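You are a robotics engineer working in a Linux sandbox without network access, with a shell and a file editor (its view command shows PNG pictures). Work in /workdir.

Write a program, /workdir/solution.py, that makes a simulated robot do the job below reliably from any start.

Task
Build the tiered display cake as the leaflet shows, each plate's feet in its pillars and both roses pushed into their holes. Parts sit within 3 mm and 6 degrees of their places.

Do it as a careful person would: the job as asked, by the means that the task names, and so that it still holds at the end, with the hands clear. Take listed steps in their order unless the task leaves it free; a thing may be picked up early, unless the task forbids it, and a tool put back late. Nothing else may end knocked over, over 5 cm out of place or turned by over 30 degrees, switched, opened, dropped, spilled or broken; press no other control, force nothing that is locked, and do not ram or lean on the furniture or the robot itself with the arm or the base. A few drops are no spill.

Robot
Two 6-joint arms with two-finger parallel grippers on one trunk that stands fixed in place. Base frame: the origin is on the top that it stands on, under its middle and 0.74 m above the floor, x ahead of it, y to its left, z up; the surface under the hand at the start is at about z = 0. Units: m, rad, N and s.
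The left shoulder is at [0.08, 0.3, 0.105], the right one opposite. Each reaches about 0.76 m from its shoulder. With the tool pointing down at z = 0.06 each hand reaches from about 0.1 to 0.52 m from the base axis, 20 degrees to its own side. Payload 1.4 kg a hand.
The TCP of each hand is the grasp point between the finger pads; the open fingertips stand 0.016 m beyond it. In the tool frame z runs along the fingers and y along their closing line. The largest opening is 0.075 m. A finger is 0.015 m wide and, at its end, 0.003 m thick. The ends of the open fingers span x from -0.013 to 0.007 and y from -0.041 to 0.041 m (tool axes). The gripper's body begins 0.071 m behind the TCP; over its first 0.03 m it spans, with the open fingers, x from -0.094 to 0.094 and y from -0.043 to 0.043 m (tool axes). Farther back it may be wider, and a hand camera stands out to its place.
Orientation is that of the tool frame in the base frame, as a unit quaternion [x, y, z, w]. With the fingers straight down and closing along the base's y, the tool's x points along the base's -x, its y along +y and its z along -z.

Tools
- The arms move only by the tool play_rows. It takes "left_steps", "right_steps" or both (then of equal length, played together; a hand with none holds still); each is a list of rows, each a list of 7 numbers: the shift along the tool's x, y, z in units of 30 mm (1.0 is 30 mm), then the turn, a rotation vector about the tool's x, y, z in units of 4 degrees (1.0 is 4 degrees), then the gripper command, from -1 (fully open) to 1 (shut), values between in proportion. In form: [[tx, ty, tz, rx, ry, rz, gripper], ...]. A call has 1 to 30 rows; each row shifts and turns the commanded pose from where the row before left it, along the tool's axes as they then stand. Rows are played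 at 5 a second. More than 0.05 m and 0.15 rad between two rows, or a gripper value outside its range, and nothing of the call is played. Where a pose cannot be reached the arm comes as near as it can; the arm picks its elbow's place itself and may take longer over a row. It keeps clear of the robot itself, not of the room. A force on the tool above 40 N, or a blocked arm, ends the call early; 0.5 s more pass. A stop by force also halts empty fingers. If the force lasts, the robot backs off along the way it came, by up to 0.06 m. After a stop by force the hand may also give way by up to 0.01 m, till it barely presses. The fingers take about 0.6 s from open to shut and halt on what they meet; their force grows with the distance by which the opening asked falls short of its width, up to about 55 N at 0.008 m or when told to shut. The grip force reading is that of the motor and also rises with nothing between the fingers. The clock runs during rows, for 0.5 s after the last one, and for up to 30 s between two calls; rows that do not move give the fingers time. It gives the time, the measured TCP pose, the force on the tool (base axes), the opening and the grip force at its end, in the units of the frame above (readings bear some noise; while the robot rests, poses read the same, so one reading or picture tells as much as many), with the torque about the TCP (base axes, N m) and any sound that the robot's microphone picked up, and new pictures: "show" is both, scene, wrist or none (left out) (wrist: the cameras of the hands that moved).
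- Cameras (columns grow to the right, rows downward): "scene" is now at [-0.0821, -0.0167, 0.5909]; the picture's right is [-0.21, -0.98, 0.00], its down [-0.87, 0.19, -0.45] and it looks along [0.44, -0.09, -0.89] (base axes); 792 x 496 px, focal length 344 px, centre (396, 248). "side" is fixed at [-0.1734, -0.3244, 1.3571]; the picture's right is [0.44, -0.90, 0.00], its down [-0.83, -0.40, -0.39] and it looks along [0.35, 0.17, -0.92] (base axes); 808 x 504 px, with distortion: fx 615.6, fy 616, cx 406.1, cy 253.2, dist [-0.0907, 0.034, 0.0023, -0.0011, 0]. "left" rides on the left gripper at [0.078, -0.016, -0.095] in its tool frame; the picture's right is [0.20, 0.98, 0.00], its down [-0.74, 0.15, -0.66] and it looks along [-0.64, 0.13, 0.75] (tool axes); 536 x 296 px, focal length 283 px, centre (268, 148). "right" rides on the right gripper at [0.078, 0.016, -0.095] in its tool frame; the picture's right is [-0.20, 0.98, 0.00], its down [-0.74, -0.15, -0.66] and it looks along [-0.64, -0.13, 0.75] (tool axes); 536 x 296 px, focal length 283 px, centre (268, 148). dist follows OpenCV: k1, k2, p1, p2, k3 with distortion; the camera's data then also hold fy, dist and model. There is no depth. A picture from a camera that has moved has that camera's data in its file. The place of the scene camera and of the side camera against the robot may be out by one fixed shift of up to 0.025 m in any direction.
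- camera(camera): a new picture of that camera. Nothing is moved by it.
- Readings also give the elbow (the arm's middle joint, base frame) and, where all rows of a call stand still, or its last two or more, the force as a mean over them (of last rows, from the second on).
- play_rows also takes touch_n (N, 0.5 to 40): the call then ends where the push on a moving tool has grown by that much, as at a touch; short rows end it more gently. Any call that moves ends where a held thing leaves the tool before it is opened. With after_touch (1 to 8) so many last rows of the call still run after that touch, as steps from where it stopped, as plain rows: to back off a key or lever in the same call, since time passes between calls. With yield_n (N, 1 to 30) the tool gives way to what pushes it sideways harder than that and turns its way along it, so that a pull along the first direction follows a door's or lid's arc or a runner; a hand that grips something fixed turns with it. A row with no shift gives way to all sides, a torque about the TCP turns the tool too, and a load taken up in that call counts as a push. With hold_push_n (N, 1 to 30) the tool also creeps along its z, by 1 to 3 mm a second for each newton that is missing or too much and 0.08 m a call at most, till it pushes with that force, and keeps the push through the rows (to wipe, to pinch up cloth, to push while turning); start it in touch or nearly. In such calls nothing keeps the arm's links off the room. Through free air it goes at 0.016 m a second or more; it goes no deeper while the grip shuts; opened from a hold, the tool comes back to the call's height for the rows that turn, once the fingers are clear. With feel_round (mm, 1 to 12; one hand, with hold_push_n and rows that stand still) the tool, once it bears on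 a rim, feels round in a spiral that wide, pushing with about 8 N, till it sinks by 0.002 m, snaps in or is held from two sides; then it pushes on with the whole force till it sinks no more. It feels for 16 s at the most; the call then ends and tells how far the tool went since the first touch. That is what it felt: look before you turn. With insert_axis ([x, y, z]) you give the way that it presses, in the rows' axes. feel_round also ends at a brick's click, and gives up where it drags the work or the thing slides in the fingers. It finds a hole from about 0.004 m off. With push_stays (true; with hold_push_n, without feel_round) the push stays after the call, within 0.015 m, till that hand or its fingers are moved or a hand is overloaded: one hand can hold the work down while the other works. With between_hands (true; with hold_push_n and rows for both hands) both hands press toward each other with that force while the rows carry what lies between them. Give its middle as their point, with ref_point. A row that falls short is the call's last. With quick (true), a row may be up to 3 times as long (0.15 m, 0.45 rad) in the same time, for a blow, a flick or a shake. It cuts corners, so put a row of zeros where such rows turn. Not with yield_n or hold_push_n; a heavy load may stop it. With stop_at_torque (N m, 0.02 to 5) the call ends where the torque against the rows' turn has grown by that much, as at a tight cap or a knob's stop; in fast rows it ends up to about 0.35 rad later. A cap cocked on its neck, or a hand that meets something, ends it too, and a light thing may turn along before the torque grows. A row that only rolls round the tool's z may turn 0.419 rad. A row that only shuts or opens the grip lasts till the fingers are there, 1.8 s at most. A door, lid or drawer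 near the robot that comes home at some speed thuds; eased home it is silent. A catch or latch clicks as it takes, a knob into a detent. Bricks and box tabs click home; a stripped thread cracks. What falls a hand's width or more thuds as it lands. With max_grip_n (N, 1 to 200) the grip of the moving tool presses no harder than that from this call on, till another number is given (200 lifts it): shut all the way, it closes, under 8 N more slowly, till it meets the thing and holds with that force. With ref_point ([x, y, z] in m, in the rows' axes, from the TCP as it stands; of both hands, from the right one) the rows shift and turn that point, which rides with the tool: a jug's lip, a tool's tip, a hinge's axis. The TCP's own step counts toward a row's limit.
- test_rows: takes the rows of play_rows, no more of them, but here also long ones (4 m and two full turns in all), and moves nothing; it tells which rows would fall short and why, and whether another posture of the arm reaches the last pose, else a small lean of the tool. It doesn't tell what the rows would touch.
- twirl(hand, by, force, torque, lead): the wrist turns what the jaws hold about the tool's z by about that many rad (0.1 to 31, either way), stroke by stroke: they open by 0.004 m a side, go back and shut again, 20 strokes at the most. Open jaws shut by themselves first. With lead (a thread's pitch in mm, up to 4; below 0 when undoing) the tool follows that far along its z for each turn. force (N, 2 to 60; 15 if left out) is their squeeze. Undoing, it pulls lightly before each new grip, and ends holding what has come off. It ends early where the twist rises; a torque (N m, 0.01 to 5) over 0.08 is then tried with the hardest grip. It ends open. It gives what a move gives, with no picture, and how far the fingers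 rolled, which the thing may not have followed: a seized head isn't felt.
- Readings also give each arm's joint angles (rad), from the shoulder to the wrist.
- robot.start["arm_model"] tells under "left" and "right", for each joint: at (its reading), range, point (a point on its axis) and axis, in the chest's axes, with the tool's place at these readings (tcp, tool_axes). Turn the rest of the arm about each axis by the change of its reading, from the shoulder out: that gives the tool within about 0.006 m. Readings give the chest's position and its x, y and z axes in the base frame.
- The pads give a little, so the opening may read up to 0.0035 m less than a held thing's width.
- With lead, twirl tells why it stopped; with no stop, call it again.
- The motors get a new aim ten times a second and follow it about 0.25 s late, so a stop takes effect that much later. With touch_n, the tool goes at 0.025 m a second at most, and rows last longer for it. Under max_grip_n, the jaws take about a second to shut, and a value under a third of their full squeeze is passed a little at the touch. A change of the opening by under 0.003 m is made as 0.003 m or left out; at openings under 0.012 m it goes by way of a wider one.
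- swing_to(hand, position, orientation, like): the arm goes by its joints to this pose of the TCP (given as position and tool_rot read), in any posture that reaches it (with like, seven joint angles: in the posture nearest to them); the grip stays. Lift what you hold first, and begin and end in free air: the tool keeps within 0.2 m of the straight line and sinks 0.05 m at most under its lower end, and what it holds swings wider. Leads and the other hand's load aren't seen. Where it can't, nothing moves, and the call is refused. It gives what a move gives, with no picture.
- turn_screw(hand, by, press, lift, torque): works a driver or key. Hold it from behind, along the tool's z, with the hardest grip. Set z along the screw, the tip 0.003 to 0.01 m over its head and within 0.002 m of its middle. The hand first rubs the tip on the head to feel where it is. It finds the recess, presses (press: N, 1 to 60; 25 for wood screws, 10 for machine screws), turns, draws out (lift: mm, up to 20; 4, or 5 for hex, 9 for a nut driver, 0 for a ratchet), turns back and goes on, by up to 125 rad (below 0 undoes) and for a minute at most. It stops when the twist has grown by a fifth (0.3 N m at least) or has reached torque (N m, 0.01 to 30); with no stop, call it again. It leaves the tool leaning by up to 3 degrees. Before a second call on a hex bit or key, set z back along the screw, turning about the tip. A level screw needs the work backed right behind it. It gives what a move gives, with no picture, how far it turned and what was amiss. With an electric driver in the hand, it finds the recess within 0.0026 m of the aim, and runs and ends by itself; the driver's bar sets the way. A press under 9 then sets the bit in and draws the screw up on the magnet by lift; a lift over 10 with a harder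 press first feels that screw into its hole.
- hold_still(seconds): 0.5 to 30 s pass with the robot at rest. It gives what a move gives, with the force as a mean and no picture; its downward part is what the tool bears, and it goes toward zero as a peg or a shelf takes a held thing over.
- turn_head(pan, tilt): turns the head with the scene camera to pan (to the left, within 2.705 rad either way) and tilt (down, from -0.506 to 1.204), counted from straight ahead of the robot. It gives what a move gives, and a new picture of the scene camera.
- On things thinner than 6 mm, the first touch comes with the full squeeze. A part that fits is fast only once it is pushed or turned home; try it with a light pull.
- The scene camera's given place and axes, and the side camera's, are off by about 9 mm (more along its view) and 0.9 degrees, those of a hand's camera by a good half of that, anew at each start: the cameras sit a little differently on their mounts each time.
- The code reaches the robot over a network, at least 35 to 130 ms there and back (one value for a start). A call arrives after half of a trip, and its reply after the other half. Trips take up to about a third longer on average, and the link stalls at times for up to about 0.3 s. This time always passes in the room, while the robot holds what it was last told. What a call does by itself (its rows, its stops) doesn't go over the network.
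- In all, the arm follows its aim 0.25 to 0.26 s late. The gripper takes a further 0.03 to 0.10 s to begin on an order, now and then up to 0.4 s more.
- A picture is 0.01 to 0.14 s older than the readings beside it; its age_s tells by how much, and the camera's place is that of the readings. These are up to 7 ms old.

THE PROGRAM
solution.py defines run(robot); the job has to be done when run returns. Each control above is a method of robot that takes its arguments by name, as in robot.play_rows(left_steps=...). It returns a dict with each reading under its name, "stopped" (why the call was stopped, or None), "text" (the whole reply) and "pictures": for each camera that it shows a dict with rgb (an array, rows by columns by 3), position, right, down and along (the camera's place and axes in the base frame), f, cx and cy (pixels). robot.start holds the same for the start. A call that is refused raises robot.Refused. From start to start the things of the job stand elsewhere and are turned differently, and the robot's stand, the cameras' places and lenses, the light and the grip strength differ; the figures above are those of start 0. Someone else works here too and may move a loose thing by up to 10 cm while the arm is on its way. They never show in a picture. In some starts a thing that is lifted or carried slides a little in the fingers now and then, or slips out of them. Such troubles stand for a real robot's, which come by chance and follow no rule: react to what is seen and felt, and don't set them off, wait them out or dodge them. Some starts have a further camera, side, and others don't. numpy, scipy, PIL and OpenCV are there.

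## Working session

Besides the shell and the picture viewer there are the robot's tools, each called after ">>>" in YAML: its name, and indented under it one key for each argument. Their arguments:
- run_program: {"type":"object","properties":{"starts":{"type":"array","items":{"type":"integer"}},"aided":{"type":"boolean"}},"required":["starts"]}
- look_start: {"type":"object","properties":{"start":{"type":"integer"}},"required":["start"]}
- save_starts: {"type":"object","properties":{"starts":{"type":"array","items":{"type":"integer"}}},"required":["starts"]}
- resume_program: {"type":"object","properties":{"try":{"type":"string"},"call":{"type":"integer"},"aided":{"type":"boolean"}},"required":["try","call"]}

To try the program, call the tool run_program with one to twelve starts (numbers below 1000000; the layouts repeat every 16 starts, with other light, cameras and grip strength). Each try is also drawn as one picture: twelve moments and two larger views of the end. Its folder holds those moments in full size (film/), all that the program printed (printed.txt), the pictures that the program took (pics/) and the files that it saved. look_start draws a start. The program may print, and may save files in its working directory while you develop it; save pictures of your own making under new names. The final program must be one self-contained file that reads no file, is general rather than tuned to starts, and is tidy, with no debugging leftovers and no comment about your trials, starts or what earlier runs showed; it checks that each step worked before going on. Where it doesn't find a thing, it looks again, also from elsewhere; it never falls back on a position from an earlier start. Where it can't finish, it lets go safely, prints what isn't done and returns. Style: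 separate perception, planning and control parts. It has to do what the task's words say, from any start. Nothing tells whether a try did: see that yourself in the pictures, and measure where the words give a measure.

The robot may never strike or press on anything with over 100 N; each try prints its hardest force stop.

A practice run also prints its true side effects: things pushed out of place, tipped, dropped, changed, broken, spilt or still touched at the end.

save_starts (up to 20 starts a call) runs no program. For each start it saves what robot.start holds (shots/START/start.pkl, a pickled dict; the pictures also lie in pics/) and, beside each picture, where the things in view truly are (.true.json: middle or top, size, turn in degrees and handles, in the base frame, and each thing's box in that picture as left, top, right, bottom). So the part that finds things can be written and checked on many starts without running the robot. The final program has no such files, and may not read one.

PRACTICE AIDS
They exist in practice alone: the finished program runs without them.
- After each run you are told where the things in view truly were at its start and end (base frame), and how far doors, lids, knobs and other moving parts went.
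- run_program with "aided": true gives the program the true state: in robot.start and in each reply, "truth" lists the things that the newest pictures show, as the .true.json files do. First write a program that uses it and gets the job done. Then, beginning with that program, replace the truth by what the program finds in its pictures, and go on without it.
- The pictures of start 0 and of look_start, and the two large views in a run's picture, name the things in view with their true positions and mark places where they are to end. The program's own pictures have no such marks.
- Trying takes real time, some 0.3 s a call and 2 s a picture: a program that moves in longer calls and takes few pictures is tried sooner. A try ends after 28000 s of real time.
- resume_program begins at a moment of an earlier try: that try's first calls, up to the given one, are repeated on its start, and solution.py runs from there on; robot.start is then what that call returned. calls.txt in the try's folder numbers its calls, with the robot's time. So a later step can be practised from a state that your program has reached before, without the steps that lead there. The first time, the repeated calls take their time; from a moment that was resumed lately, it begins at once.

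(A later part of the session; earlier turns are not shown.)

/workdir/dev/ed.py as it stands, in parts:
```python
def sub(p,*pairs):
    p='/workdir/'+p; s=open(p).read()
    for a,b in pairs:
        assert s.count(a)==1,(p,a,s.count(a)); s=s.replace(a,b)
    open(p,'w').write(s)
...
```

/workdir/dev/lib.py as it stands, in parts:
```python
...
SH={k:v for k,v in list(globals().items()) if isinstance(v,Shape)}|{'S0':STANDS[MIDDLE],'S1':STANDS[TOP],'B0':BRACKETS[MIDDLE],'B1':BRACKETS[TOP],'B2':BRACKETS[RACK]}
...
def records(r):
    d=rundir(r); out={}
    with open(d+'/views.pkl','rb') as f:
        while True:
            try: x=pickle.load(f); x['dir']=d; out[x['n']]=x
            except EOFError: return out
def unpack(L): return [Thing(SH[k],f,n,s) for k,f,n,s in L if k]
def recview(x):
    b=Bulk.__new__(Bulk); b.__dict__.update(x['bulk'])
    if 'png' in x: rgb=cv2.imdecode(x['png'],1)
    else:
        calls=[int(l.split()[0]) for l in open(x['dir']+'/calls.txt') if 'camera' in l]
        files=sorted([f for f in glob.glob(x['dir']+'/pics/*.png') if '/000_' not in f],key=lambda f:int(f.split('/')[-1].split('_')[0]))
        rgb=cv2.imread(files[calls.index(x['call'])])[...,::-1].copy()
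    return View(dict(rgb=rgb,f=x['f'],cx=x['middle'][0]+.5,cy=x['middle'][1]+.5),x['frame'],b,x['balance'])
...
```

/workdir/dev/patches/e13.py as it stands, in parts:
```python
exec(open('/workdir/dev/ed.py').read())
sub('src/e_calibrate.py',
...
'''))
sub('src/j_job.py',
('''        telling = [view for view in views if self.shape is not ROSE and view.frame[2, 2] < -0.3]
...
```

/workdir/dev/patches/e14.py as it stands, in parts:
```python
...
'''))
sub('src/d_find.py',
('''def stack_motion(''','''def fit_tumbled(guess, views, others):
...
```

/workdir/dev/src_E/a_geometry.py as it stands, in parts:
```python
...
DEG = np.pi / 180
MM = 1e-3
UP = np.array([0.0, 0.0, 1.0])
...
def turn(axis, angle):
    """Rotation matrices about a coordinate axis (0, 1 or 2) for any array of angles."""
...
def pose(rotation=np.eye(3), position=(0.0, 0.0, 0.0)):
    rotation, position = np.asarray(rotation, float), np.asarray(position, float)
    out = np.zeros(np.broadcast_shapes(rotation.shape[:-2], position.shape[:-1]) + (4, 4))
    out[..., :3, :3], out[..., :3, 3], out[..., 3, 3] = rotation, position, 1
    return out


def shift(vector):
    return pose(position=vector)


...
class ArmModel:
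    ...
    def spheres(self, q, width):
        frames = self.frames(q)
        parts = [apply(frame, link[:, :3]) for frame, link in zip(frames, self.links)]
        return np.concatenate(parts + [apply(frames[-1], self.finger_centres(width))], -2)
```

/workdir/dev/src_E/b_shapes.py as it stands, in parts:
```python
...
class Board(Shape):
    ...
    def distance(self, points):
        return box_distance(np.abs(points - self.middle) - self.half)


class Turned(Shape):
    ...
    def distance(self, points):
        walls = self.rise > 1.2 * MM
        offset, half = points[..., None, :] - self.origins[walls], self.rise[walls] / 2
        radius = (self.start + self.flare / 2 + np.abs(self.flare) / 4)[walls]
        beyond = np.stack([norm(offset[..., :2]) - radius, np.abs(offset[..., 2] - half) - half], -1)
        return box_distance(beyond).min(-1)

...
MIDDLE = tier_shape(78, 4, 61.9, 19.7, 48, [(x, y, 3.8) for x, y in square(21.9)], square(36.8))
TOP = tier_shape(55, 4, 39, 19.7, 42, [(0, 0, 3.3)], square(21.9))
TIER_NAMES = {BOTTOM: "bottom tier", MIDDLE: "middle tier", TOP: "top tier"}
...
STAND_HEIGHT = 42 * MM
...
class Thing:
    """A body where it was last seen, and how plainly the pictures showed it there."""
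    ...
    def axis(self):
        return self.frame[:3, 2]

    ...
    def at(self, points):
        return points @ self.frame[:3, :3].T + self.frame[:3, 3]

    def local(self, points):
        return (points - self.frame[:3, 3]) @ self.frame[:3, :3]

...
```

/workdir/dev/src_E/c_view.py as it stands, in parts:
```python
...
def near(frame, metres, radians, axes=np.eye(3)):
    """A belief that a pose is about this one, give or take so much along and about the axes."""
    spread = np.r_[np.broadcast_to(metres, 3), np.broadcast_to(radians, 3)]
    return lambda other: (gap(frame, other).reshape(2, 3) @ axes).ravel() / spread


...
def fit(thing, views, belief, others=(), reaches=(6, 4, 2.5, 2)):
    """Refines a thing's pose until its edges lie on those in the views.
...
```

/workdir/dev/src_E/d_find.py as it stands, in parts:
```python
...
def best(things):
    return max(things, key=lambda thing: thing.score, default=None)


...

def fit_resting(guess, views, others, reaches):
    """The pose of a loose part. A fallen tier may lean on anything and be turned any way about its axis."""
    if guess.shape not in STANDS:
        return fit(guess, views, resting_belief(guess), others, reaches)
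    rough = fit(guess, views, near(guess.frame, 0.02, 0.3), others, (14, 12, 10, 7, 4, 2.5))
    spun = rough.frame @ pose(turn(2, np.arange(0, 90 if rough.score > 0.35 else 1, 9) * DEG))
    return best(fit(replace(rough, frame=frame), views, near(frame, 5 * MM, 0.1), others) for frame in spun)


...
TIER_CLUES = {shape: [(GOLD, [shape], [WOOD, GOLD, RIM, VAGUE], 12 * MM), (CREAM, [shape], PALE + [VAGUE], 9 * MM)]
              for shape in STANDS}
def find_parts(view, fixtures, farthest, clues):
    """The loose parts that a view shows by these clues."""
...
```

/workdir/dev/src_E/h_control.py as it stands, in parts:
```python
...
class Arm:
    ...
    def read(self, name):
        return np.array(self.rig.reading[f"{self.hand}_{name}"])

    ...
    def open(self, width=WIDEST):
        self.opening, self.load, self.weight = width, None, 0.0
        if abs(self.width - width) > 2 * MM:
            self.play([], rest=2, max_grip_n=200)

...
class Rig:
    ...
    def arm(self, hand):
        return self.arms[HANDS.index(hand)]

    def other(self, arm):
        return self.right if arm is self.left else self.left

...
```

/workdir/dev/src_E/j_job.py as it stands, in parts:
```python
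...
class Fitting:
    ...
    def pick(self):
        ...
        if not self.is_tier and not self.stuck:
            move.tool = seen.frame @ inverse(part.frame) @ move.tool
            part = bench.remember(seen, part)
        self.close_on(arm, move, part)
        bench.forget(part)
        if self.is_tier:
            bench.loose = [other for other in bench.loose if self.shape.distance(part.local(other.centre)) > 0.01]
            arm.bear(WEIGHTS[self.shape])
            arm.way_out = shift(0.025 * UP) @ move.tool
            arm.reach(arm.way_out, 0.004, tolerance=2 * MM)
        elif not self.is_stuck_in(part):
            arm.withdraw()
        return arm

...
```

```bash
cd /workdir; cat src/c_view.py
```

```text
# ======================================================================================
# Perception
# ======================================================================================

def ramp(x, low, high):
    return np.clip((x - low) / (high - low), 0, 1)


class Bulk:
    """The robot's own body as something that blocks the view."""

    def __init__(self, postures):
        """postures: an (ArmModel, joints, finger opening) for each arm."""
        self.centres = np.concatenate([arm.spheres(q, width)[arm.round] for arm, q, width in postures])
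        self.radii = np.concatenate([arm.radii[arm.round] for arm, _, _ in postures])
        self.hands = [(inverse(arm.tool(q)), arm.hand_solids(width)) for arm, q, width in postures]

    def hides(self, eye, points):
        rays, towards = unit(points - eye), self.centres - eye
        along = rays @ towards.T
        hidden = (((towards ** 2).sum(1) - along ** 2 < self.radii ** 2) & (along > 1.5 * self.radii)
                  & (along < norm(points - eye)[:, None])).any(1)
        for back, solids in self.hands:
            speed = np.einsum("spk,nk->nsp", solids[..., :3], (points - eye) @ back[:3, :3].T) + 1e-12
            crossing = (solids[..., 3] - solids[..., :3] @ apply(back, eye[None])[0]) / speed
            enter, leave = np.where(speed < 0, crossing, 0).max(2), np.where(speed > 0, crossing, 1).min(2)
            hidden |= (enter < leave).any(1)
        return hidden


class View:
    """One picture, the camera that took it, and how like each material its pixels are."""

    def __init__(self, picture, frame, bulk, balance=(0.0, 0.0)):
        self.rgb, self.frame, self.bulk, self.balance = picture["rgb"], frame, bulk, balance
        self.focal = picture["f"]
        self.middle = np.array([picture["cx"], picture["cy"]]) - 0.5
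        self.size = np.array(self.rgb.shape[1::-1])
        self.slack = 0.02 * MM

    def placed(self, frame, slack=0.02 * MM):
        """The same picture from a corrected camera pose; slack is how far it may still misplace things."""
        view = copy(self)
        view.frame, view.slack = frame, slack
        return view

    def doubted(self, slack=1 * MM):
        return self.placed(self.frame, slack)

    @property
    def eye(self):
        return self.frame[:3, 3]

    def project(self, points):
        local = (points - self.eye) @ self.frame[:3, :3]
        return self.focal * local[..., :2] / np.maximum(local[..., 2:], 1e-3) + self.middle

    def rays(self, pixels):
        flat = (np.asarray(pixels, float) - self.middle) / self.focal
        return unit(np.concatenate([flat, np.ones_like(flat[..., :1])], -1)) @ self.frame[:3, :3].T

    def on_level(self, pixels, height):
        rays = self.rays(pixels)
        return self.eye + rays * (height - self.eye[2]) / np.minimum(rays[..., 2:], -1e-3)

    def pixel_size(self, point):
        return max((point - self.eye) @ self.frame[:3, 2], 0.02) / self.focal

    def shows(self, points, things=(), border=4):
        """Which points are in the picture and hidden by neither the robot nor the things."""
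        pixels = self.project(points)
        seen = ((pixels > border) & (pixels < self.size - 1 - border)).all(1) & ~self.bulk.hides(self.eye, points)
        rays, distance = unit(points - self.eye), norm(points - self.eye)
        for thing in things:
            near = seen & (norm(np.cross(thing.centre - self.eye, rays)) < thing.shape.reach)
            if near.any():
                seen[near] = thing.cast(self.eye, rays[near])[0] > distance[near] - 1 * MM
        return seen

    @cached_property
    def colour(self):
        return cv2.GaussianBlur(self.rgb.astype(np.float32), (0, 0), 0.7)

    @cached_property
    def hue(self):
        """Tint (green to red, the same in light and shade) and warmth (blue to yellow)."""
        red, green, blue = np.log(self.colour + 4).transpose(2, 0, 1)
        return red - 1.5 * green + 0.5 * blue - self.balance[0], green - blue - self.balance[1]

    def table_balance(self):
        """This camera's colour cast, judged by the table top, which fills most of a view."""
        tint, warmth = self.hue
        table = (warmth < 0.42) & (self.colour[..., 1] > 50)
        table &= tint < np.percentile(tint[table], 20) + 0.07
        return float(np.median(tint[table])) + 0.22, float(np.median(warmth[table])) - 0.26

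    @cached_property
    def contrast(self):
        """Brightness and two colour differences, weighted so that colour edges count too."""
        return cv2.transform(self.colour, np.array([[0.33, 0.34, 0.33], [2.0, -3.0, 1.0], [0.4, 0.4, -0.8]]))

    @cached_property
    def likeness(self):
        tint, warmth = self.hue
        light = self.colour.max(2)
        around = cv2.blur(cv2.dilate(light, np.ones((21, 21), np.uint8)), (9, 9))
        maps = np.zeros((VAGUE,) + light.shape, np.float32)
        untinted = ramp(tint, -0.15, -0.07) * ramp(tint, 0.26, 0.14) * ramp(light, 35, 75)
        maps[PALE] = np.maximum(untinted * ramp(warmth, 0.56, 0.4), ramp(self.colour.min(2), 175, 205))
        maps[CREAM] = np.maximum(maps[CREAM], untinted * ramp(warmth, 0.7, 0.5))
        maps[[GOLD, RIM]] = ramp(warmth, 0.33, 0.52) * ramp(tint, 0.25, 0.1) * ramp(light, 25, 55)
        maps[[RIBBON, PETAL]] = ramp(tint, 0.15, 0.38) * ramp(warmth - 0.5 * tint, 0.4, 0.2)
        maps[DARK] = ramp(light / (around + 1), 0.8, 0.5)
        maps[WOOD] = ramp(warmth, 0.35, 0.5) * ramp(tint, 0.0, 0.08)
        maps[LEAF] = (1 - maps[PETAL]) * (1 - maps[WHITE])
        maps[SHADE] = 0.7
        return maps

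    def like(self, materials, pixels):
        column, row = np.moveaxis(np.clip(np.rint(pixels).astype(int), 0, self.size - 1), -1, 0)
        return self.likeness[materials, row, column]


class Outline:
    """The edges that a thing should show in a view."""

    def __init__(self, thing, view, others=(), spacing=3.0):
        size = view.pixel_size(thing.centre)
        points, across, before, beyond = thing.shape.edges(thing.local(view.eye), spacing * size)
        if thing.axis[2] < 0.5:
            before[before == SHADE] = beyond[beyond == SHADE] = GOLD
        points, across = apply(thing.frame, points), across @ thing.frame[:3, :3].T
        seen = view.shows(points, others)
        self.view, self.share = view, seen.sum() / max(len(seen), 1)
        self.points, self.before, self.beyond = points[seen], before[seen], beyond[seen]
        self.pixels = view.project(self.points)
        self.ragged = (self.before == PETAL) & (self.beyond == OPEN)
        self.stands_out = np.ones(len(self.points))
        rays, pale = unit(self.points - view.eye), np.isin(self.before, PALE)
        for other in others:
            ahead = pale & (norm(np.cross(other.centre - view.eye, rays)) < other.shape.reach)
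            if ahead.any():
                self.stands_out[ahead] *= ~np.isin(other.cast(view.eye, rays[ahead])[1], PALE)
        self.normals = unit(across[seen] @ view.frame[:3, :2])

    def agreement(self, pixels, step=1.6):
        """How well the colours on both sides suit each edge, were it at these pixels."""
        aside, before, beyond = step * self.normals[:, None], self.before[:, None], self.beyond[:, None]
        outside = self.view.like(np.where(beyond == OPEN, before, beyond), pixels + aside)
        return (self.view.like(before, pixels - aside)
                * np.where(beyond == OPEN, 1 - 0.7 * outside * self.stands_out[:, None], outside))

    def best_shift(self, reach, stride=2):
        """The shift in the picture at which the colours agree best, and how well they do."""
        steps = stride * np.arange(-(reach // stride), reach // stride + 1)
        shifts = np.c_[tuple(grid(steps, steps))]
        scores = self.agreement(self.pixels[:, None] + shifts, max(1.6, stride)).mean(0)
        best = np.argmax(scores - 0.02 * (norm(shifts) / reach) ** 2)
        return shifts[best], scores[best]

    def measure(self, reach):
        """For each edge, how far along its normal the picture has it, and how plainly."""
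        offsets = np.arange(-reach - 1, reach + 1.01, 0.5)
        pixels = self.pixels[:, None] + offsets[:, None] * self.normals[:, None]
        along = (self.normals[:, ::-1] * [1, -1])[:, None]
        colours = sum(cv2.remap(self.view.contrast, (pixels + side * along).astype(np.float32), None,
                                cv2.INTER_CUBIC, borderMode=cv2.BORDER_REPLICATE) for side in (-0.7, 0.7)) / 2
        slope = norm(np.gradient(colours, 0.5, axis=1))
        left, middle, right = slope[:, :-2], slope[:, 1:-1], slope[:, 2:]
        plain = middle ** 2 / (middle ** 2 + 7.0 ** 2) * (0.1 + 0.9 * self.agreement(pixels[:, 1:-1]))
        plain *= (middle >= left) & (middle > right)
        pick = np.arange(len(plain)), np.argmax(
            plain * middle ** 0.25 * np.exp(-0.5 * (offsets[1:-1] / reach) ** 2), 1)
        fine = np.clip((right - left)[pick] / (2 * (2 * middle - left - right)[pick] + 1e-6), -1, 1)
        return offsets[1:-1][pick[1]] + 0.5 * fine, plain[pick]


def near(frame, metres, radians, axes=np.eye(3)):
    """A belief that a pose is about this one, give or take so much along and about the axes."""
    spread = np.r_[np.broadcast_to(metres, 3), np.broadcast_to(radians, 3)]
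    return lambda other: (gap(frame, other).reshape(2, 3) @ axes).ravel() / spread


def slide(thing, view, reach, others=(), normal=UP):
    """The thing moved within a plane, by up to reach, to where its colours agree best."""
    outline = Outline(thing, view, others, spacing=5)
    if len(outline.points) < 8:
        return replace(thing, score=0.0)
    pixels = max(int(reach / view.pixel_size(thing.centre)), 2)
    moved, score = outline.best_shift(pixels, max(pixels // 12, 1 + (pixels > 4)))
    ray = view.rays(view.project(thing.centre) + moved)
    centre = view.eye + ray * ((thing.centre - view.eye) @ normal) / (ray @ normal)
    return replace(thing, frame=shift(centre - thing.centre) @ thing.frame, score=score)


def fit(thing, views, belief, others=(), reaches=(6, 4, 2.5, 2)):
    """Refines a thing's pose until its edges lie on those in the views.

    belief gives the scaled errors of a pose by what was known before. Each view may have faults: a shift,
    a widened outline and a wrong scale. The result's score tells how plainly the views show the thing there.
    """
    frame, faults = thing.frame, np.zeros((len(views), 4))
    firmness = 1 / np.ravel([[view.slack / view.pixel_size(thing.centre)] * 2 + [0.1, 0.1 * MM / thing.shape.reach]
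                             for view in views])
    for reach in reaches:
        rows, misses, plainness, spreads = [np.zeros((0, 6 + faults.size))], [[]], [[]], [[]]
        outlines = [Outline(replace(thing, frame=frame), view, others) for view in views]
        counts = [len(outline.points) for outline in outlines]
        for n, (view, outline) in enumerate(zip(views, outlines)):
            if not counts[n]:
                continue
            by_faults = np.zeros((len(outline.points),) + faults.shape)
            by_faults[:, n] = np.c_[outline.normals, outline.beyond == OPEN,
                                    ((outline.pixels - outline.pixels.mean(0)) * outline.normals).sum(1)]
            outline.pixels = outline.pixels + (by_faults[:, n] @ faults[n])[:, None] * outline.normals
            local = (outline.points - view.eye) @ view.frame[:3, :3]
            slope = np.c_[outline.normals, -(outline.normals * local[:, :2]).sum(1) / local[:, 2]]
            slope = view.focal * slope / local[:, 2:] @ view.frame[:3, :3].T
            rows.append(np.c_[slope, np.cross(outline.points - frame[:3, 3], slope), by_faults.reshape(len(slope), -1)])
            miss, plain = outline.measure(reach)
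            misses.append(miss)
            plainness.append(plain)
            spreads.append(0.7 + outline.ragged * 1.5 * MM / view.pixel_size(thing.centre))
        rows, misses, plainness, spreads = (np.concatenate(x) for x in (rows, misses, plainness, spreads))
        if len(rows) < 12:
            return replace(thing, score=0.0, marks=[np.zeros(0)] * len(views))
        doubt = belief(frame)
        doubt_rows = np.array([belief(nudge(frame, d)) - doubt for d in 1e-5 * np.eye(6)]).T / 1e-5
        known = np.diag(np.r_[np.ones(6), firmness ** 2])
        known[:6, :6] += doubt_rows.T @ doubt_rows
        pull = -np.r_[doubt_rows.T @ doubt, firmness ** 2 * faults.ravel()]
        left = misses
        for scale in reach * np.array([0.7, 0.4, 0.3]):
            weights = plainness / (1 + (left / scale) ** 2) / spreads ** 2
            information = rows.T @ (weights[:, None] * rows) + known
            step = np.linalg.solve(information, rows.T @ (weights * misses) + pull)
            left = misses - rows @ step
        frame, faults = nudge(frame, step[:6]), faults + step[6:].reshape(faults.shape)
    marks = plainness * np.exp(-0.5 * (left / 1.2) ** 2)
    return replace(thing, frame=frame, score=float(marks.mean()), marks=np.split(marks, np.cumsum(counts)[:-1]),
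                   covariance=np.linalg.inv(information)[:6, :6])
```

```bash
cd /workdir; tail -4 runs/055_start101/trace.txt | cut -c1-250; tail -12 runs/055_start94/trace.txt | grep right | tail -2| cut -c1-250; tail -3 runs/055_start92/trace.txt | cut -c1-250; grep -E "^c11[6-9]|^c12[0-2]" runs/055_start106/trace.txt | cut -c1-250; tail -4 runs/055_start106/trace.txt | cut -c1-250; ls runs/055_start106/film runs/055_start106/pics | head -80 | tr '\n' ' '; cat src/e_calibrate.py | head -60
```

```text
c103 right bear [ 294.6 -465.4   60.1] lead [ 3.9 -0.2 14.1  0.6 -3.   0.3] q [-69.  18. 129.  34.  72.  -0.] [ 0.3 -0.8 -0.8  1.1  3.  -0. ] F [ 0.6  0.  -2.5] w 0.0035
c104 right glide [ 294.3 -465.4   84.9] lead [ 2.4 -1.4 13.2  0.1 -2.4 -0.2] q [-69.  14. 127.  41.  73.  -2.] [-0.1 -1.1 -0.6  0.6  2.3  0.4] F [ 0.4  0.4 -2. ] w 0.0035
c105 right settle [ 292.3 -467.    81.7] lead [ 2.8 -1.6  9.9  0.6 -2.1 -0.5] q [-69.  15. 125.  43.  71.  -3.] [-0.1 -0.7 -0.2 -0.3  2.2  1.1] F [ 0.4  2.9 -2.9] w 0.0035
c106 right glide [ 292.5 -466.5   78.4] lead [ 2.7 -1.6 10.9  0.2 -2.2 -0.3] q [-69.  15. 126.  41.  71.  -2.] [-0.  -0.8 -0.5  0.2  2.2  0.5] F [-0.9 -0.3 -1.4] w 0.0035
c112 right settle [ 373.2 -472.1   61.9] lead [ 1.   1.5 10.2  2.8 -0.3 -1.4] q [-54.  39.  96.  62.  71. -13.] [-0.2 -0.8  0.6  0.4  2.2  2. ] F [ 0.3 -2.4 -0.6] w 0.0035
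c113 right glide [ 372.3 -471.5   58.6] lead [ 1.7  0.9 11.6  2.6 -0.5 -1.5] q [-54.  39.  96.  62.  71. -13.] [-0.2 -1.1  0.6  0.1  2.2  2.3] F [ 0.7 -1.8 -1. ] w 0.0035
c113 right travel [300.8  46.5 250.7] lead [-0.3 -0.6  4.8  0.7 -0.8  0. ] q [ 53.  11.  69.  72.  21. -95.] [ 0.1 -0.8  0.4 -0.6 -0.2 -0.1] F [ 0.1 -0.7 -0.1] w 0.0744
c115 right travel [ 279.8 -389.2  270.4] lead [ 0.8 -1.1  3.9 -0.3 -1.3 -0.4] q [-25. -30. 100.  65.   6.  -6.] [-0.3 -0.5  0.  -0.8  0.1  0.3] F [-1.5  1.2 -3.9] w 0.0744
c116 left travel [363.8 155.6 188.7] lead [ 1.5 -3.2  3.1 -0.7 -0.4  0.1] q [-11.  -9. 107.  58. -15. -97.] [-0.4 -0.  -0.3 -0.5 -0.3 -0.7] F [-0.1  0.6  1.4] w 0.075
c116 right settle [184.8 -51.1 113.7] lead [ 1.9  3.4  3.5  1.  -0.9  0.3] q [ 47.  -2. 113.  59.  38. -41.] [ 0.2 -0.3 -0.5 -0.5  0.1 -0.1] F [ 0.8  0.  -1.2] w 0.0266
c117 right grip [184.7 -51.1 114. ] lead [ 2.   3.4  3.2  1.  -0.9  0.3] q [ 47.  -2. 113.  59.  38. -41.] [ 0.2 -0.2 -0.4 -0.6  0.1 -0.1] F [ 0.9  0.3 -0.1] w 0.0034
c118 right bear [184.1 -51.3 114.2] lead [ 1.2  4.2  7.9  1.4 -0.6 -0.1] q [ 47.  -2. 113.  59.  38. -41.] [ 0.2 -0.7 -0.9 -0.1  0.4  0.5] F [-0.3  0.1 -2. ] w 0.0034
c119 right glide [184.5 -50.8 137.6] lead [ 0.   3.2  8.9  1.2 -0.5 -0.1] q [ 47.  -3. 108.  65.  38. -41.] [ 0.2 -0.7 -1.2  0.4  0.4  0.4] F [ 0.3  0.  -3.1] w 0.0034
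c121 right travel [ 96.7 -56.8 188.9] lead [ 0.4  1.6  3.8  0.9 -0.4  0. ] q [ 67. -21. 111.  66.  32. -48.] [ 0.1 -0.3 -0.4 -0.2 -0.1  0. ] F [1.1 2.3 1.6] w 0.0
c122 right open [ 96.7 -57.  188.8] lead [ 0.4  1.7  3.9  1.  -0.4  0. ] q [ 67. -21. 111.  66.  32. -48.] [ 0.1 -0.4 -0.4 -0.3 -0.   0.1] F [0.  0.5 0. ] w 0.0301
c135 left travel [278.7 386.7 270.6] lead [ 1.9  3.6  3.7  0.9 -1.3  0.2] q [ 25. -30. 100.  65.  -6.   5.] [ 0.5 -0.4  0.1 -1.2  0.   0.4] F [-0.2 -0.8 -0.3] w 0.075
c136 right travel [310.8 110.8 234. ] lead [-2.2  3.   5.5  1.1 -0.1 -0. ] q [ 40.  34.  57.  77.  49. 106.] [ 0.4 -0.6  0.4 -1.2  0.7  0.8] F [-2.  -1.1 -0.5] w 0.0301
c137 right open [310.2 111.5 232.3] lead [-1.7  2.2  7.1  1.1 -0.7  0.1] q [ 40.  34.  58.  76.  49. 107.] [ 0.3 -0.6 -0.3 -0.7  0.3  0.4] F [ 0.7 -0.1  0.3] w 0.0747
c139 right travel [321.3  83.6 308.5] lead [ 1.4  1.8  5.5  0.7 -0.4  0.1] q [ 38.  22.  59.  70.  43. 104.] [ 0.   0.6 -1.7  0.2  0.4  0.1] F [ 0.2 -0.6  0.8] w 0.0747
runs/055_start106/film: 00_0s.png 01_22s.png 02_47s.png 03_76s.png 04_106s.png 05_132s.png 06_166s.png 07_196s.png 08_246s.png 09_320s.png 10_372s.png 11_459s.png  runs/055_start106/pics: 000_left.json 000_left.png 000_right.json 000_right.png 000_scene.json 000_scene.png 000_side.json 000_side.png 003_scene.json 003_scene.png 009_left.json 009_left.png 012_left.json 012_left.png 014_left.json 014_left.png 017_left.json 017_left.png 019_left.json 019_left.png 022_left.json 022_left.png 025_left.json 025_left.png 028_left.json 028_left.png 030_left.json 030_left.png 033_left.json 033_left.png 037_right.json 037_right.png 040_right.json 040_right.png 042_right.json 042_right.png 045_right.json 045_right.png 049_right.json 049_right.png 052_right.json 052_right.png 054_right.json 054_right.png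 057_right.json 057_right.png 059_right.json 059_right.png 062_right.json 062_right.png 066_right.json 066_right.png 068_right.json 068_right.png 072_right.json 072_right.png 075_right.json 075_right.png 077_right.json 077_right.png 080_right.json 080_right.png 084_right.json 084_right.png 086_scene.json 

def end_to_end(load):
    return load.shape in PILLARS and abs(load.axis[1]) > 0.7


def between_pads(load):
    """A part as closing fingers leave it: centred between them and squared up by them."""
    is_tier = load.shape in STANDS
    axis = unit(load.axis * ([0, 1, 0] if is_tier or end_to_end(load) else [1, 0, 1]))
    turned, pinched = rot(np.cross(load.axis, axis)) @ load.frame[:3, :3], 2 * MM * UP if is_tier else load.shape.middle
    return replace(load, frame=pose(turned, load.at(pinched) * [1, 0, 1]) @ shift(-pinched))


def likely_slips(part, tool, views, others, swivels):
    """For each swivel of a part between the pads, the slide along them at which the views' colours suit it best."""
    slides = MM * np.c_[tuple(grid(range(-12, 13, 2), [-1.5, 0, 1.5], range(-16, 25, 2)))] @ tool[:3, :3].T
    for swivel in swivels:
        turned, marks = part.moved(tool @ pose(turn(1, swivel)) @ inverse(tool)), -200 * norm(slides)
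        for view in views:
            outline = Outline(turned, view, others, spacing=5)
            step = max(1.6, 1.2 * MM / view.pixel_size(part.centre))
            marks += (outline.agreement(view.project(outline.points[:, None] + slides), step) - 0.2).sum(0)
        yield replace(turned.moved(shift(slides[marks.argmax()])), score=marks.max())


def seen_from_aside(part, view):
    return abs(unit(view.eye - part.centre) @ part.axis) < 0.85


def is_credible(slipped, tool, views):
    """Whether the views bear out a slip. A small part must be seen from its side, and still be between the fingers."""
    shape, shown = slipped.shape, slipped.scores > 0.3
    if shape in STANDS:
        return shown.any()
    axis = apply(inverse(tool), slipped.at(np.linspace(shape.bottom, shape.top, 20)[:, None] * UP))
    edges = ArmModel.hand_solids(0.0)[0, 1:5]
    pinched = (axis @ edges[:, :3].T - edges[:, 3]).max(1).min() < 0.4 * shape.radius
    return pinched and shown.sum() >= 2 and shown[[seen_from_aside(slipped, view) for view in views]].any()


def find_held(part, tool, views, others):
    """The pose of a part in a hand, where it may have slid or swivelled."""
    is_tier = part.shape in STANDS
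    spread = (2 * MM, 2 * DEG) if is_tier else (MM * np.array([2, 1.5, 2]), DEG * np.array([2, 4, 2]), tool[:3, :3])

    def refined(guess):
        return fit(guess, views, near(guess.frame, *spread), others, (8, 5, 3, 2))

    guesses = sorted(likely_slips(part, tool, views, others, np.linspace(-1, 1, 11) * (15 if is_tier else 35) * DEG),
                     key=lambda guess: -guess.score)
    unmoved, slips = refined(part), [slip for slip in map(refined, guesses[:4]) if is_credible(slip, tool, views)]
    slipped = max(slips, key=lambda slip: slip.support, default=unmoved)
    return slipped if slipped.support > 1.1 * unmoved.support + 5 and slipped.score > unmoved.score else unmoved


def find_fingertips(pictures, expected):
    """The pixels of both fingertips, near those expected: the ends of what is dark in all of a hand's pictures."""
    zoom, light = 4, np.mean([colour[..., 1] for colour in pictures], 0)
    around = cv2.blur(cv2.morphologyEx(light, cv2.MORPH_CLOSE, np.ones((45, 45), np.uint8)), (9, 9))
```

```bash
cd /workdir; ls runs/055_start106/pics | grep png | tail -22 | tr '\n' ' '; python3 - <<'E'
import cv2,numpy as np,glob
d='runs/055_start106/pics/'
f=[x for x in sorted(glob.glob(d+'*_scene.png'))][-4:]
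print(f)
im=[cv2.imread(x) for x in f]
cv2.imwrite('/tmp/z.png',np.vstack([np.hstack(im[:2]),np.hstack(im[2:])]))
E
```

```text
080_right.png 084_right.png 086_scene.png 087_scene.png 090_right.png 098_scene.png 113_scene.png 116_right.png 119_scene.png 122_right.png 124_right.png 126_right.png 129_right.png 132_right.png 137_scene.png 152_left.png 155_left.png 156_scene.png 160_left.png 164_left.png 169_right.png 172_right.png ['runs/055_start106/pics/113_scene.png', 'runs/055_start106/pics/119_scene.png', 'runs/055_start106/pics/137_scene.png', 'runs/055_start106/pics/156_scene.png']
```

View /tmp/z.png

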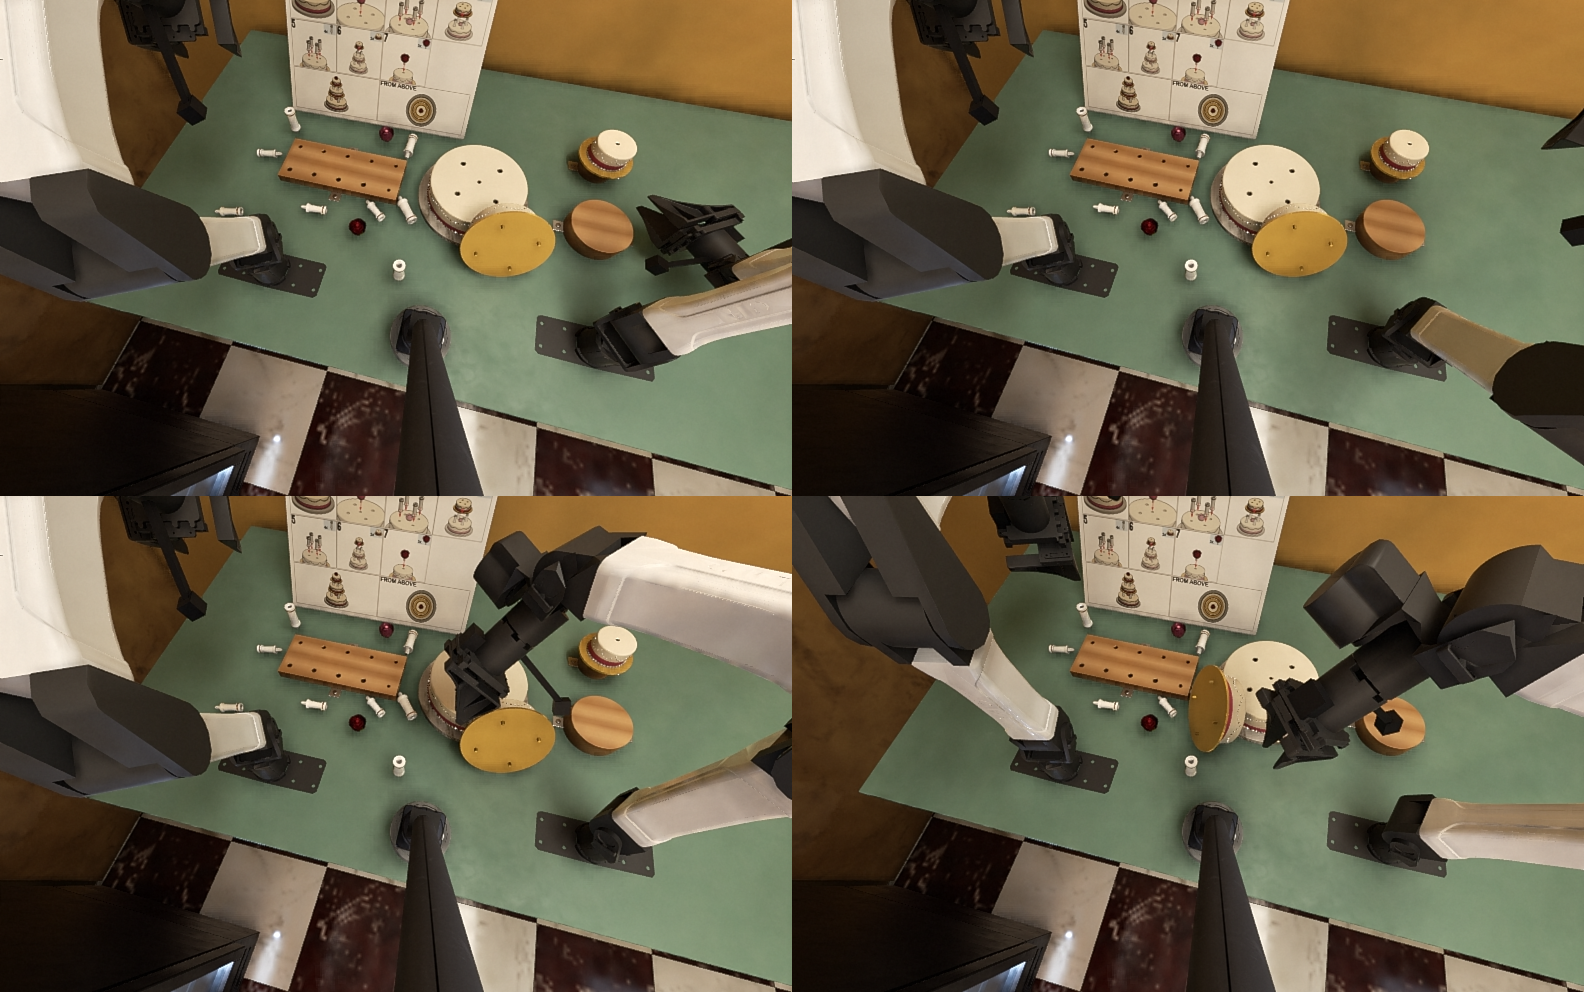

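```bash
cd /workdir; cat > /tmp/e17.py <<'E'
exec(open('/workdir/dev/ed.py').read())
sub('src/d_find.py',
('''def fit_resting(guess, views, others, reaches):''','''def clearance(part, others=()):
    """The gap between a part and the table, or the nearest of the others."""
    centres, radii = part.at(part.shape.spheres[0]), part.shape.spheres[1]
    return (np.array([centres[:, 2]] + [other.shape.distance(other.local(centres)) for other in others]) - radii).min()


def fit_resting(guess, views, others, reaches):'''),
('''    spun = rough.frame @ pose(turn(2, np.arange(0, 90 if rough.score > 0.35 else 1, 9) * DEG))
    return best(fit(replace(rough, frame=frame), views, near(frame, 5 * MM, 0.1), others) for frame in spun)
''','''    if rough.score < 0.35 or not -12 * MM < clearance(rough, others) < 20 * MM:
        return replace(rough, score=0.0)
    return best(fit(replace(rough, frame=frame), views, near(frame, 5 * MM, 0.1), others)
                for frame in rough.frame @ pose(turn(2, np.arange(0, 90, 9) * DEG)))
'''))
sub('src/j_job.py',
('''            arm.way_out = shift(0.025 * UP) @ move.tool
''','''            arm.way_out = shift(max(0.025, 0.06 - clearance(part)) * UP) @ move.tool
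'''))
E
python3 /tmp/e17.py; cp /tmp/e17.py dev/patches
cat > /tmp/t1.py <<'E'
exec(open('/workdir/dev/lib.py').read())
print(clearance(Thing(MIDDLE,shift(UP*STAND_HEIGHT))),clearance(Thing(TOP,shift(UP*STAND_HEIGHT))))
for r,sh in [a.split(':') for a in sys.argv[1:]]:
    R=records('055_start'+r); sh=SH[sh]
    for n,x in R.items():
        if x['tag']=='stock' and n>32:
            t=time.time(); v=recview(x); O=unpack(x['others'])
            F=find_parts(v,O,0.5 if x['cam']!='scene' else 1,TIER_CLUES[sh])
            T=[(t['centre'],t['tilt']) for t in x['truth'] or [] if t['name'][:3]==TIER_NAMES[sh][:3]]
            print(r,n,x['cam'],[(f.centre,round(np.degrees(np.arccos(f.axis[2]))),round(f.score,2),round(clearance(f,O)*1e3)) for f in F],T,'%.0fs'%(time.time()-t),flush=True)
E
(timeout 560 python3 /tmp/t1.py 92:MIDDLE 89:TOP 103:TOP 104:TOP > /tmp/o1 2>&1 &  timeout 560 python3 /tmp/t1.py 106:MIDDLE 101:MIDDLE 102:TOP > /tmp/o2 2>&1; wait); cat /tmp/o1 /tmp/o2
```

```text
0.035 0.035
92 33 right [] [([0.332, -0.329, 0.049], 16)] 14s
92 34 scene [(array([ 0.329, -0.327,  0.052]), 17, 0.73, 4)] [([0.332, -0.329, 0.049], 16)] 13s
92 35 left [] [([0.332, -0.329, 0.049], 16)] 16s
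92 36 left [] [([0.332, -0.329, 0.049], 16)] 13s
92 37 left [] [([0.332, -0.329, 0.049], 16)] 18s
92 40 left [] [([0.332, -0.329, 0.049], 16)] 15s
92 41 left [] [([0.332, -0.329, 0.049], 16)] 12s
92 42 right [] [([0.332, -0.329, 0.049], 16)] 13s
92 45 left [(array([0.326, 0.136, 0.097]), 84, np.float64(0.61), -4), (array([0.311, 0.137, 0.24 ]), 84, np.float64(0.56), 139)] [([0.332, -0.329, 0.049], 16)] 14s
89 33 right [] [([0.455, -0.405, 0.06], 0)] 0s
89 34 right [] [([0.455, -0.405, 0.06], 0)] 0s
89 35 left [] [([0.455, -0.405, 0.06], 0)] 12s
89 36 right [] [([0.455, -0.405, 0.06], 0)] 12s
89 37 right [] [([0.455, -0.405, 0.06], 0)] 11s
89 38 left [] [([0.455, -0.405, 0.06], 0)] 6s
89 39 right [] [([0.455, -0.405, 0.06], 0)] 0s
89 40 left [] [([0.455, -0.405, 0.06], 0)] 0s
89 42 right [] [([0.455, -0.405, 0.06], 0)] 0s
89 44 right [] [([0.441, -0.229, 0.03], 171)] 8s
89 45 scene [(array([ 0.437, -0.226,  0.035]), 171, 0.52, 1)] [([0.441, -0.229, 0.03], 171)] 14s
89 46 right [] [([0.441, -0.229, 0.03], 171)] 0s
89 47 right [] [([0.441, -0.229, 0.03], 171)] 0s
89 48 right [] [([0.441, -0.229, 0.03], 171)] 2s
89 49 right [(array([ 0.441, -0.229,  0.031]), 171, 0.58, 0)] [([0.441, -0.229, 0.03], 171)] 6s
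89 53 right [] [([0.442, -0.226, 0.025], 180)] 21s
89 57 scene [(array([ 0.445, -0.226,  0.021]), 177, 0.63, -7)] [([0.442, -0.226, 0.025], 180)] 14s
89 58 right [] [([0.442, -0.226, 0.025], 180)] 4s
89 59 right [] [([0.442, -0.226, 0.025], 180)] 7s
89 60 right [] [([0.442, -0.226, 0.025], 180)] 0s
89 61 left [(array([ 0.442, -0.226,  0.026]), 180, 0.55, -4)] [([0.442, -0.226, 0.025], 180)] 6s
103 33 right [(array([ 0.412, -0.167,  0.027]), 174, np.float64(0.5), -3)] [([0.407, -0.166, 0.03], 171)] 3s
103 34 left [(array([ 0.411, -0.167,  0.032]), 171, 0.54, 1)] [([0.407, -0.166, 0.03], 171)] 3s
103 44 right [] [([0.311, -0.049, 0.254], 0)] 9s
104 33 right [] [([0.349, -0.311, 0.046], 129)] 13s
104 34 right [(array([ 0.354, -0.306,  0.045]), 164, 0.43, -4)] [([0.349, -0.311, 0.046], 129)] 6s
104 44 left [] [([0.309, -0.153, 0.253], 0)] 11s
0.035 0.035
106 33 right [] [([0.194, -0.11, 0.067], 110)] 6s
106 34 scene [(array([ 0.193, -0.11 ,  0.07 ]), 111, 0.61, -1)] [([0.194, -0.11, 0.067], 110)] 10s
106 35 right [] [([0.194, -0.11, 0.067], 110)] 12s
106 36 right [] [([0.194, -0.11, 0.067], 110)] 10s
106 37 right [] [([0.194, -0.11, 0.067], 110)] 12s
106 38 right [(array([ 0.194, -0.11 ,  0.068]), 110, 0.56, -3)] [([0.194, -0.11, 0.067], 110)] 13s
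106 42 left [] [([0.211, 0.041, 0.068], 111)] 20s
106 43 left [] [([0.211, 0.041, 0.068], 111)] 13s
106 44 left [] [([0.211, 0.041, 0.068], 111)] 0s
106 45 left [(array([0.29 , 0.233, 0.087]), 59, 0.42, -11)] [([0.211, 0.041, 0.068], 111)] 13s
106 46 right [] [([0.211, 0.041, 0.068], 111)] 19s
106 47 right [(array([0.21 , 0.04 , 0.066]), 111, np.float64(0.65), -1)] [([0.211, 0.041, 0.068], 111)] 16s
101 33 right [(array([ 0.371, -0.436,  0.045]), 19, 0.65, -8)] [([0.369, -0.435, 0.045], 19)] 7s
101 34 right [(array([ 0.371, -0.435,  0.045]), 19, 0.73, -8)] [([0.369, -0.435, 0.045], 19)] 17s
102 33 right [(array([ 0.367, -0.363,  0.029]), 174, 0.5, -2)] [([0.366, -0.362, 0.028], 174)] 6s
102 34 right [(array([ 0.37 , -0.36 ,  0.031]), 134, 0.48, -11)] [([0.366, -0.362, 0.028], 174)] 4s
102 39 right [] [([0.366, -0.362, 0.028], 174)] 13s
102 40 left [] [([0.366, -0.362, 0.028], 174)] 11s
102 41 right [(array([ 0.311, -0.006,  0.065]), 73, 0.5, -12)] [([0.366, -0.362, 0.028], 174)] 9s
102 43 right [] [([0.366, -0.362, 0.028], 174)] 11s
102 45 right [] [([0.366, -0.362, 0.028], 174)] 10s
```

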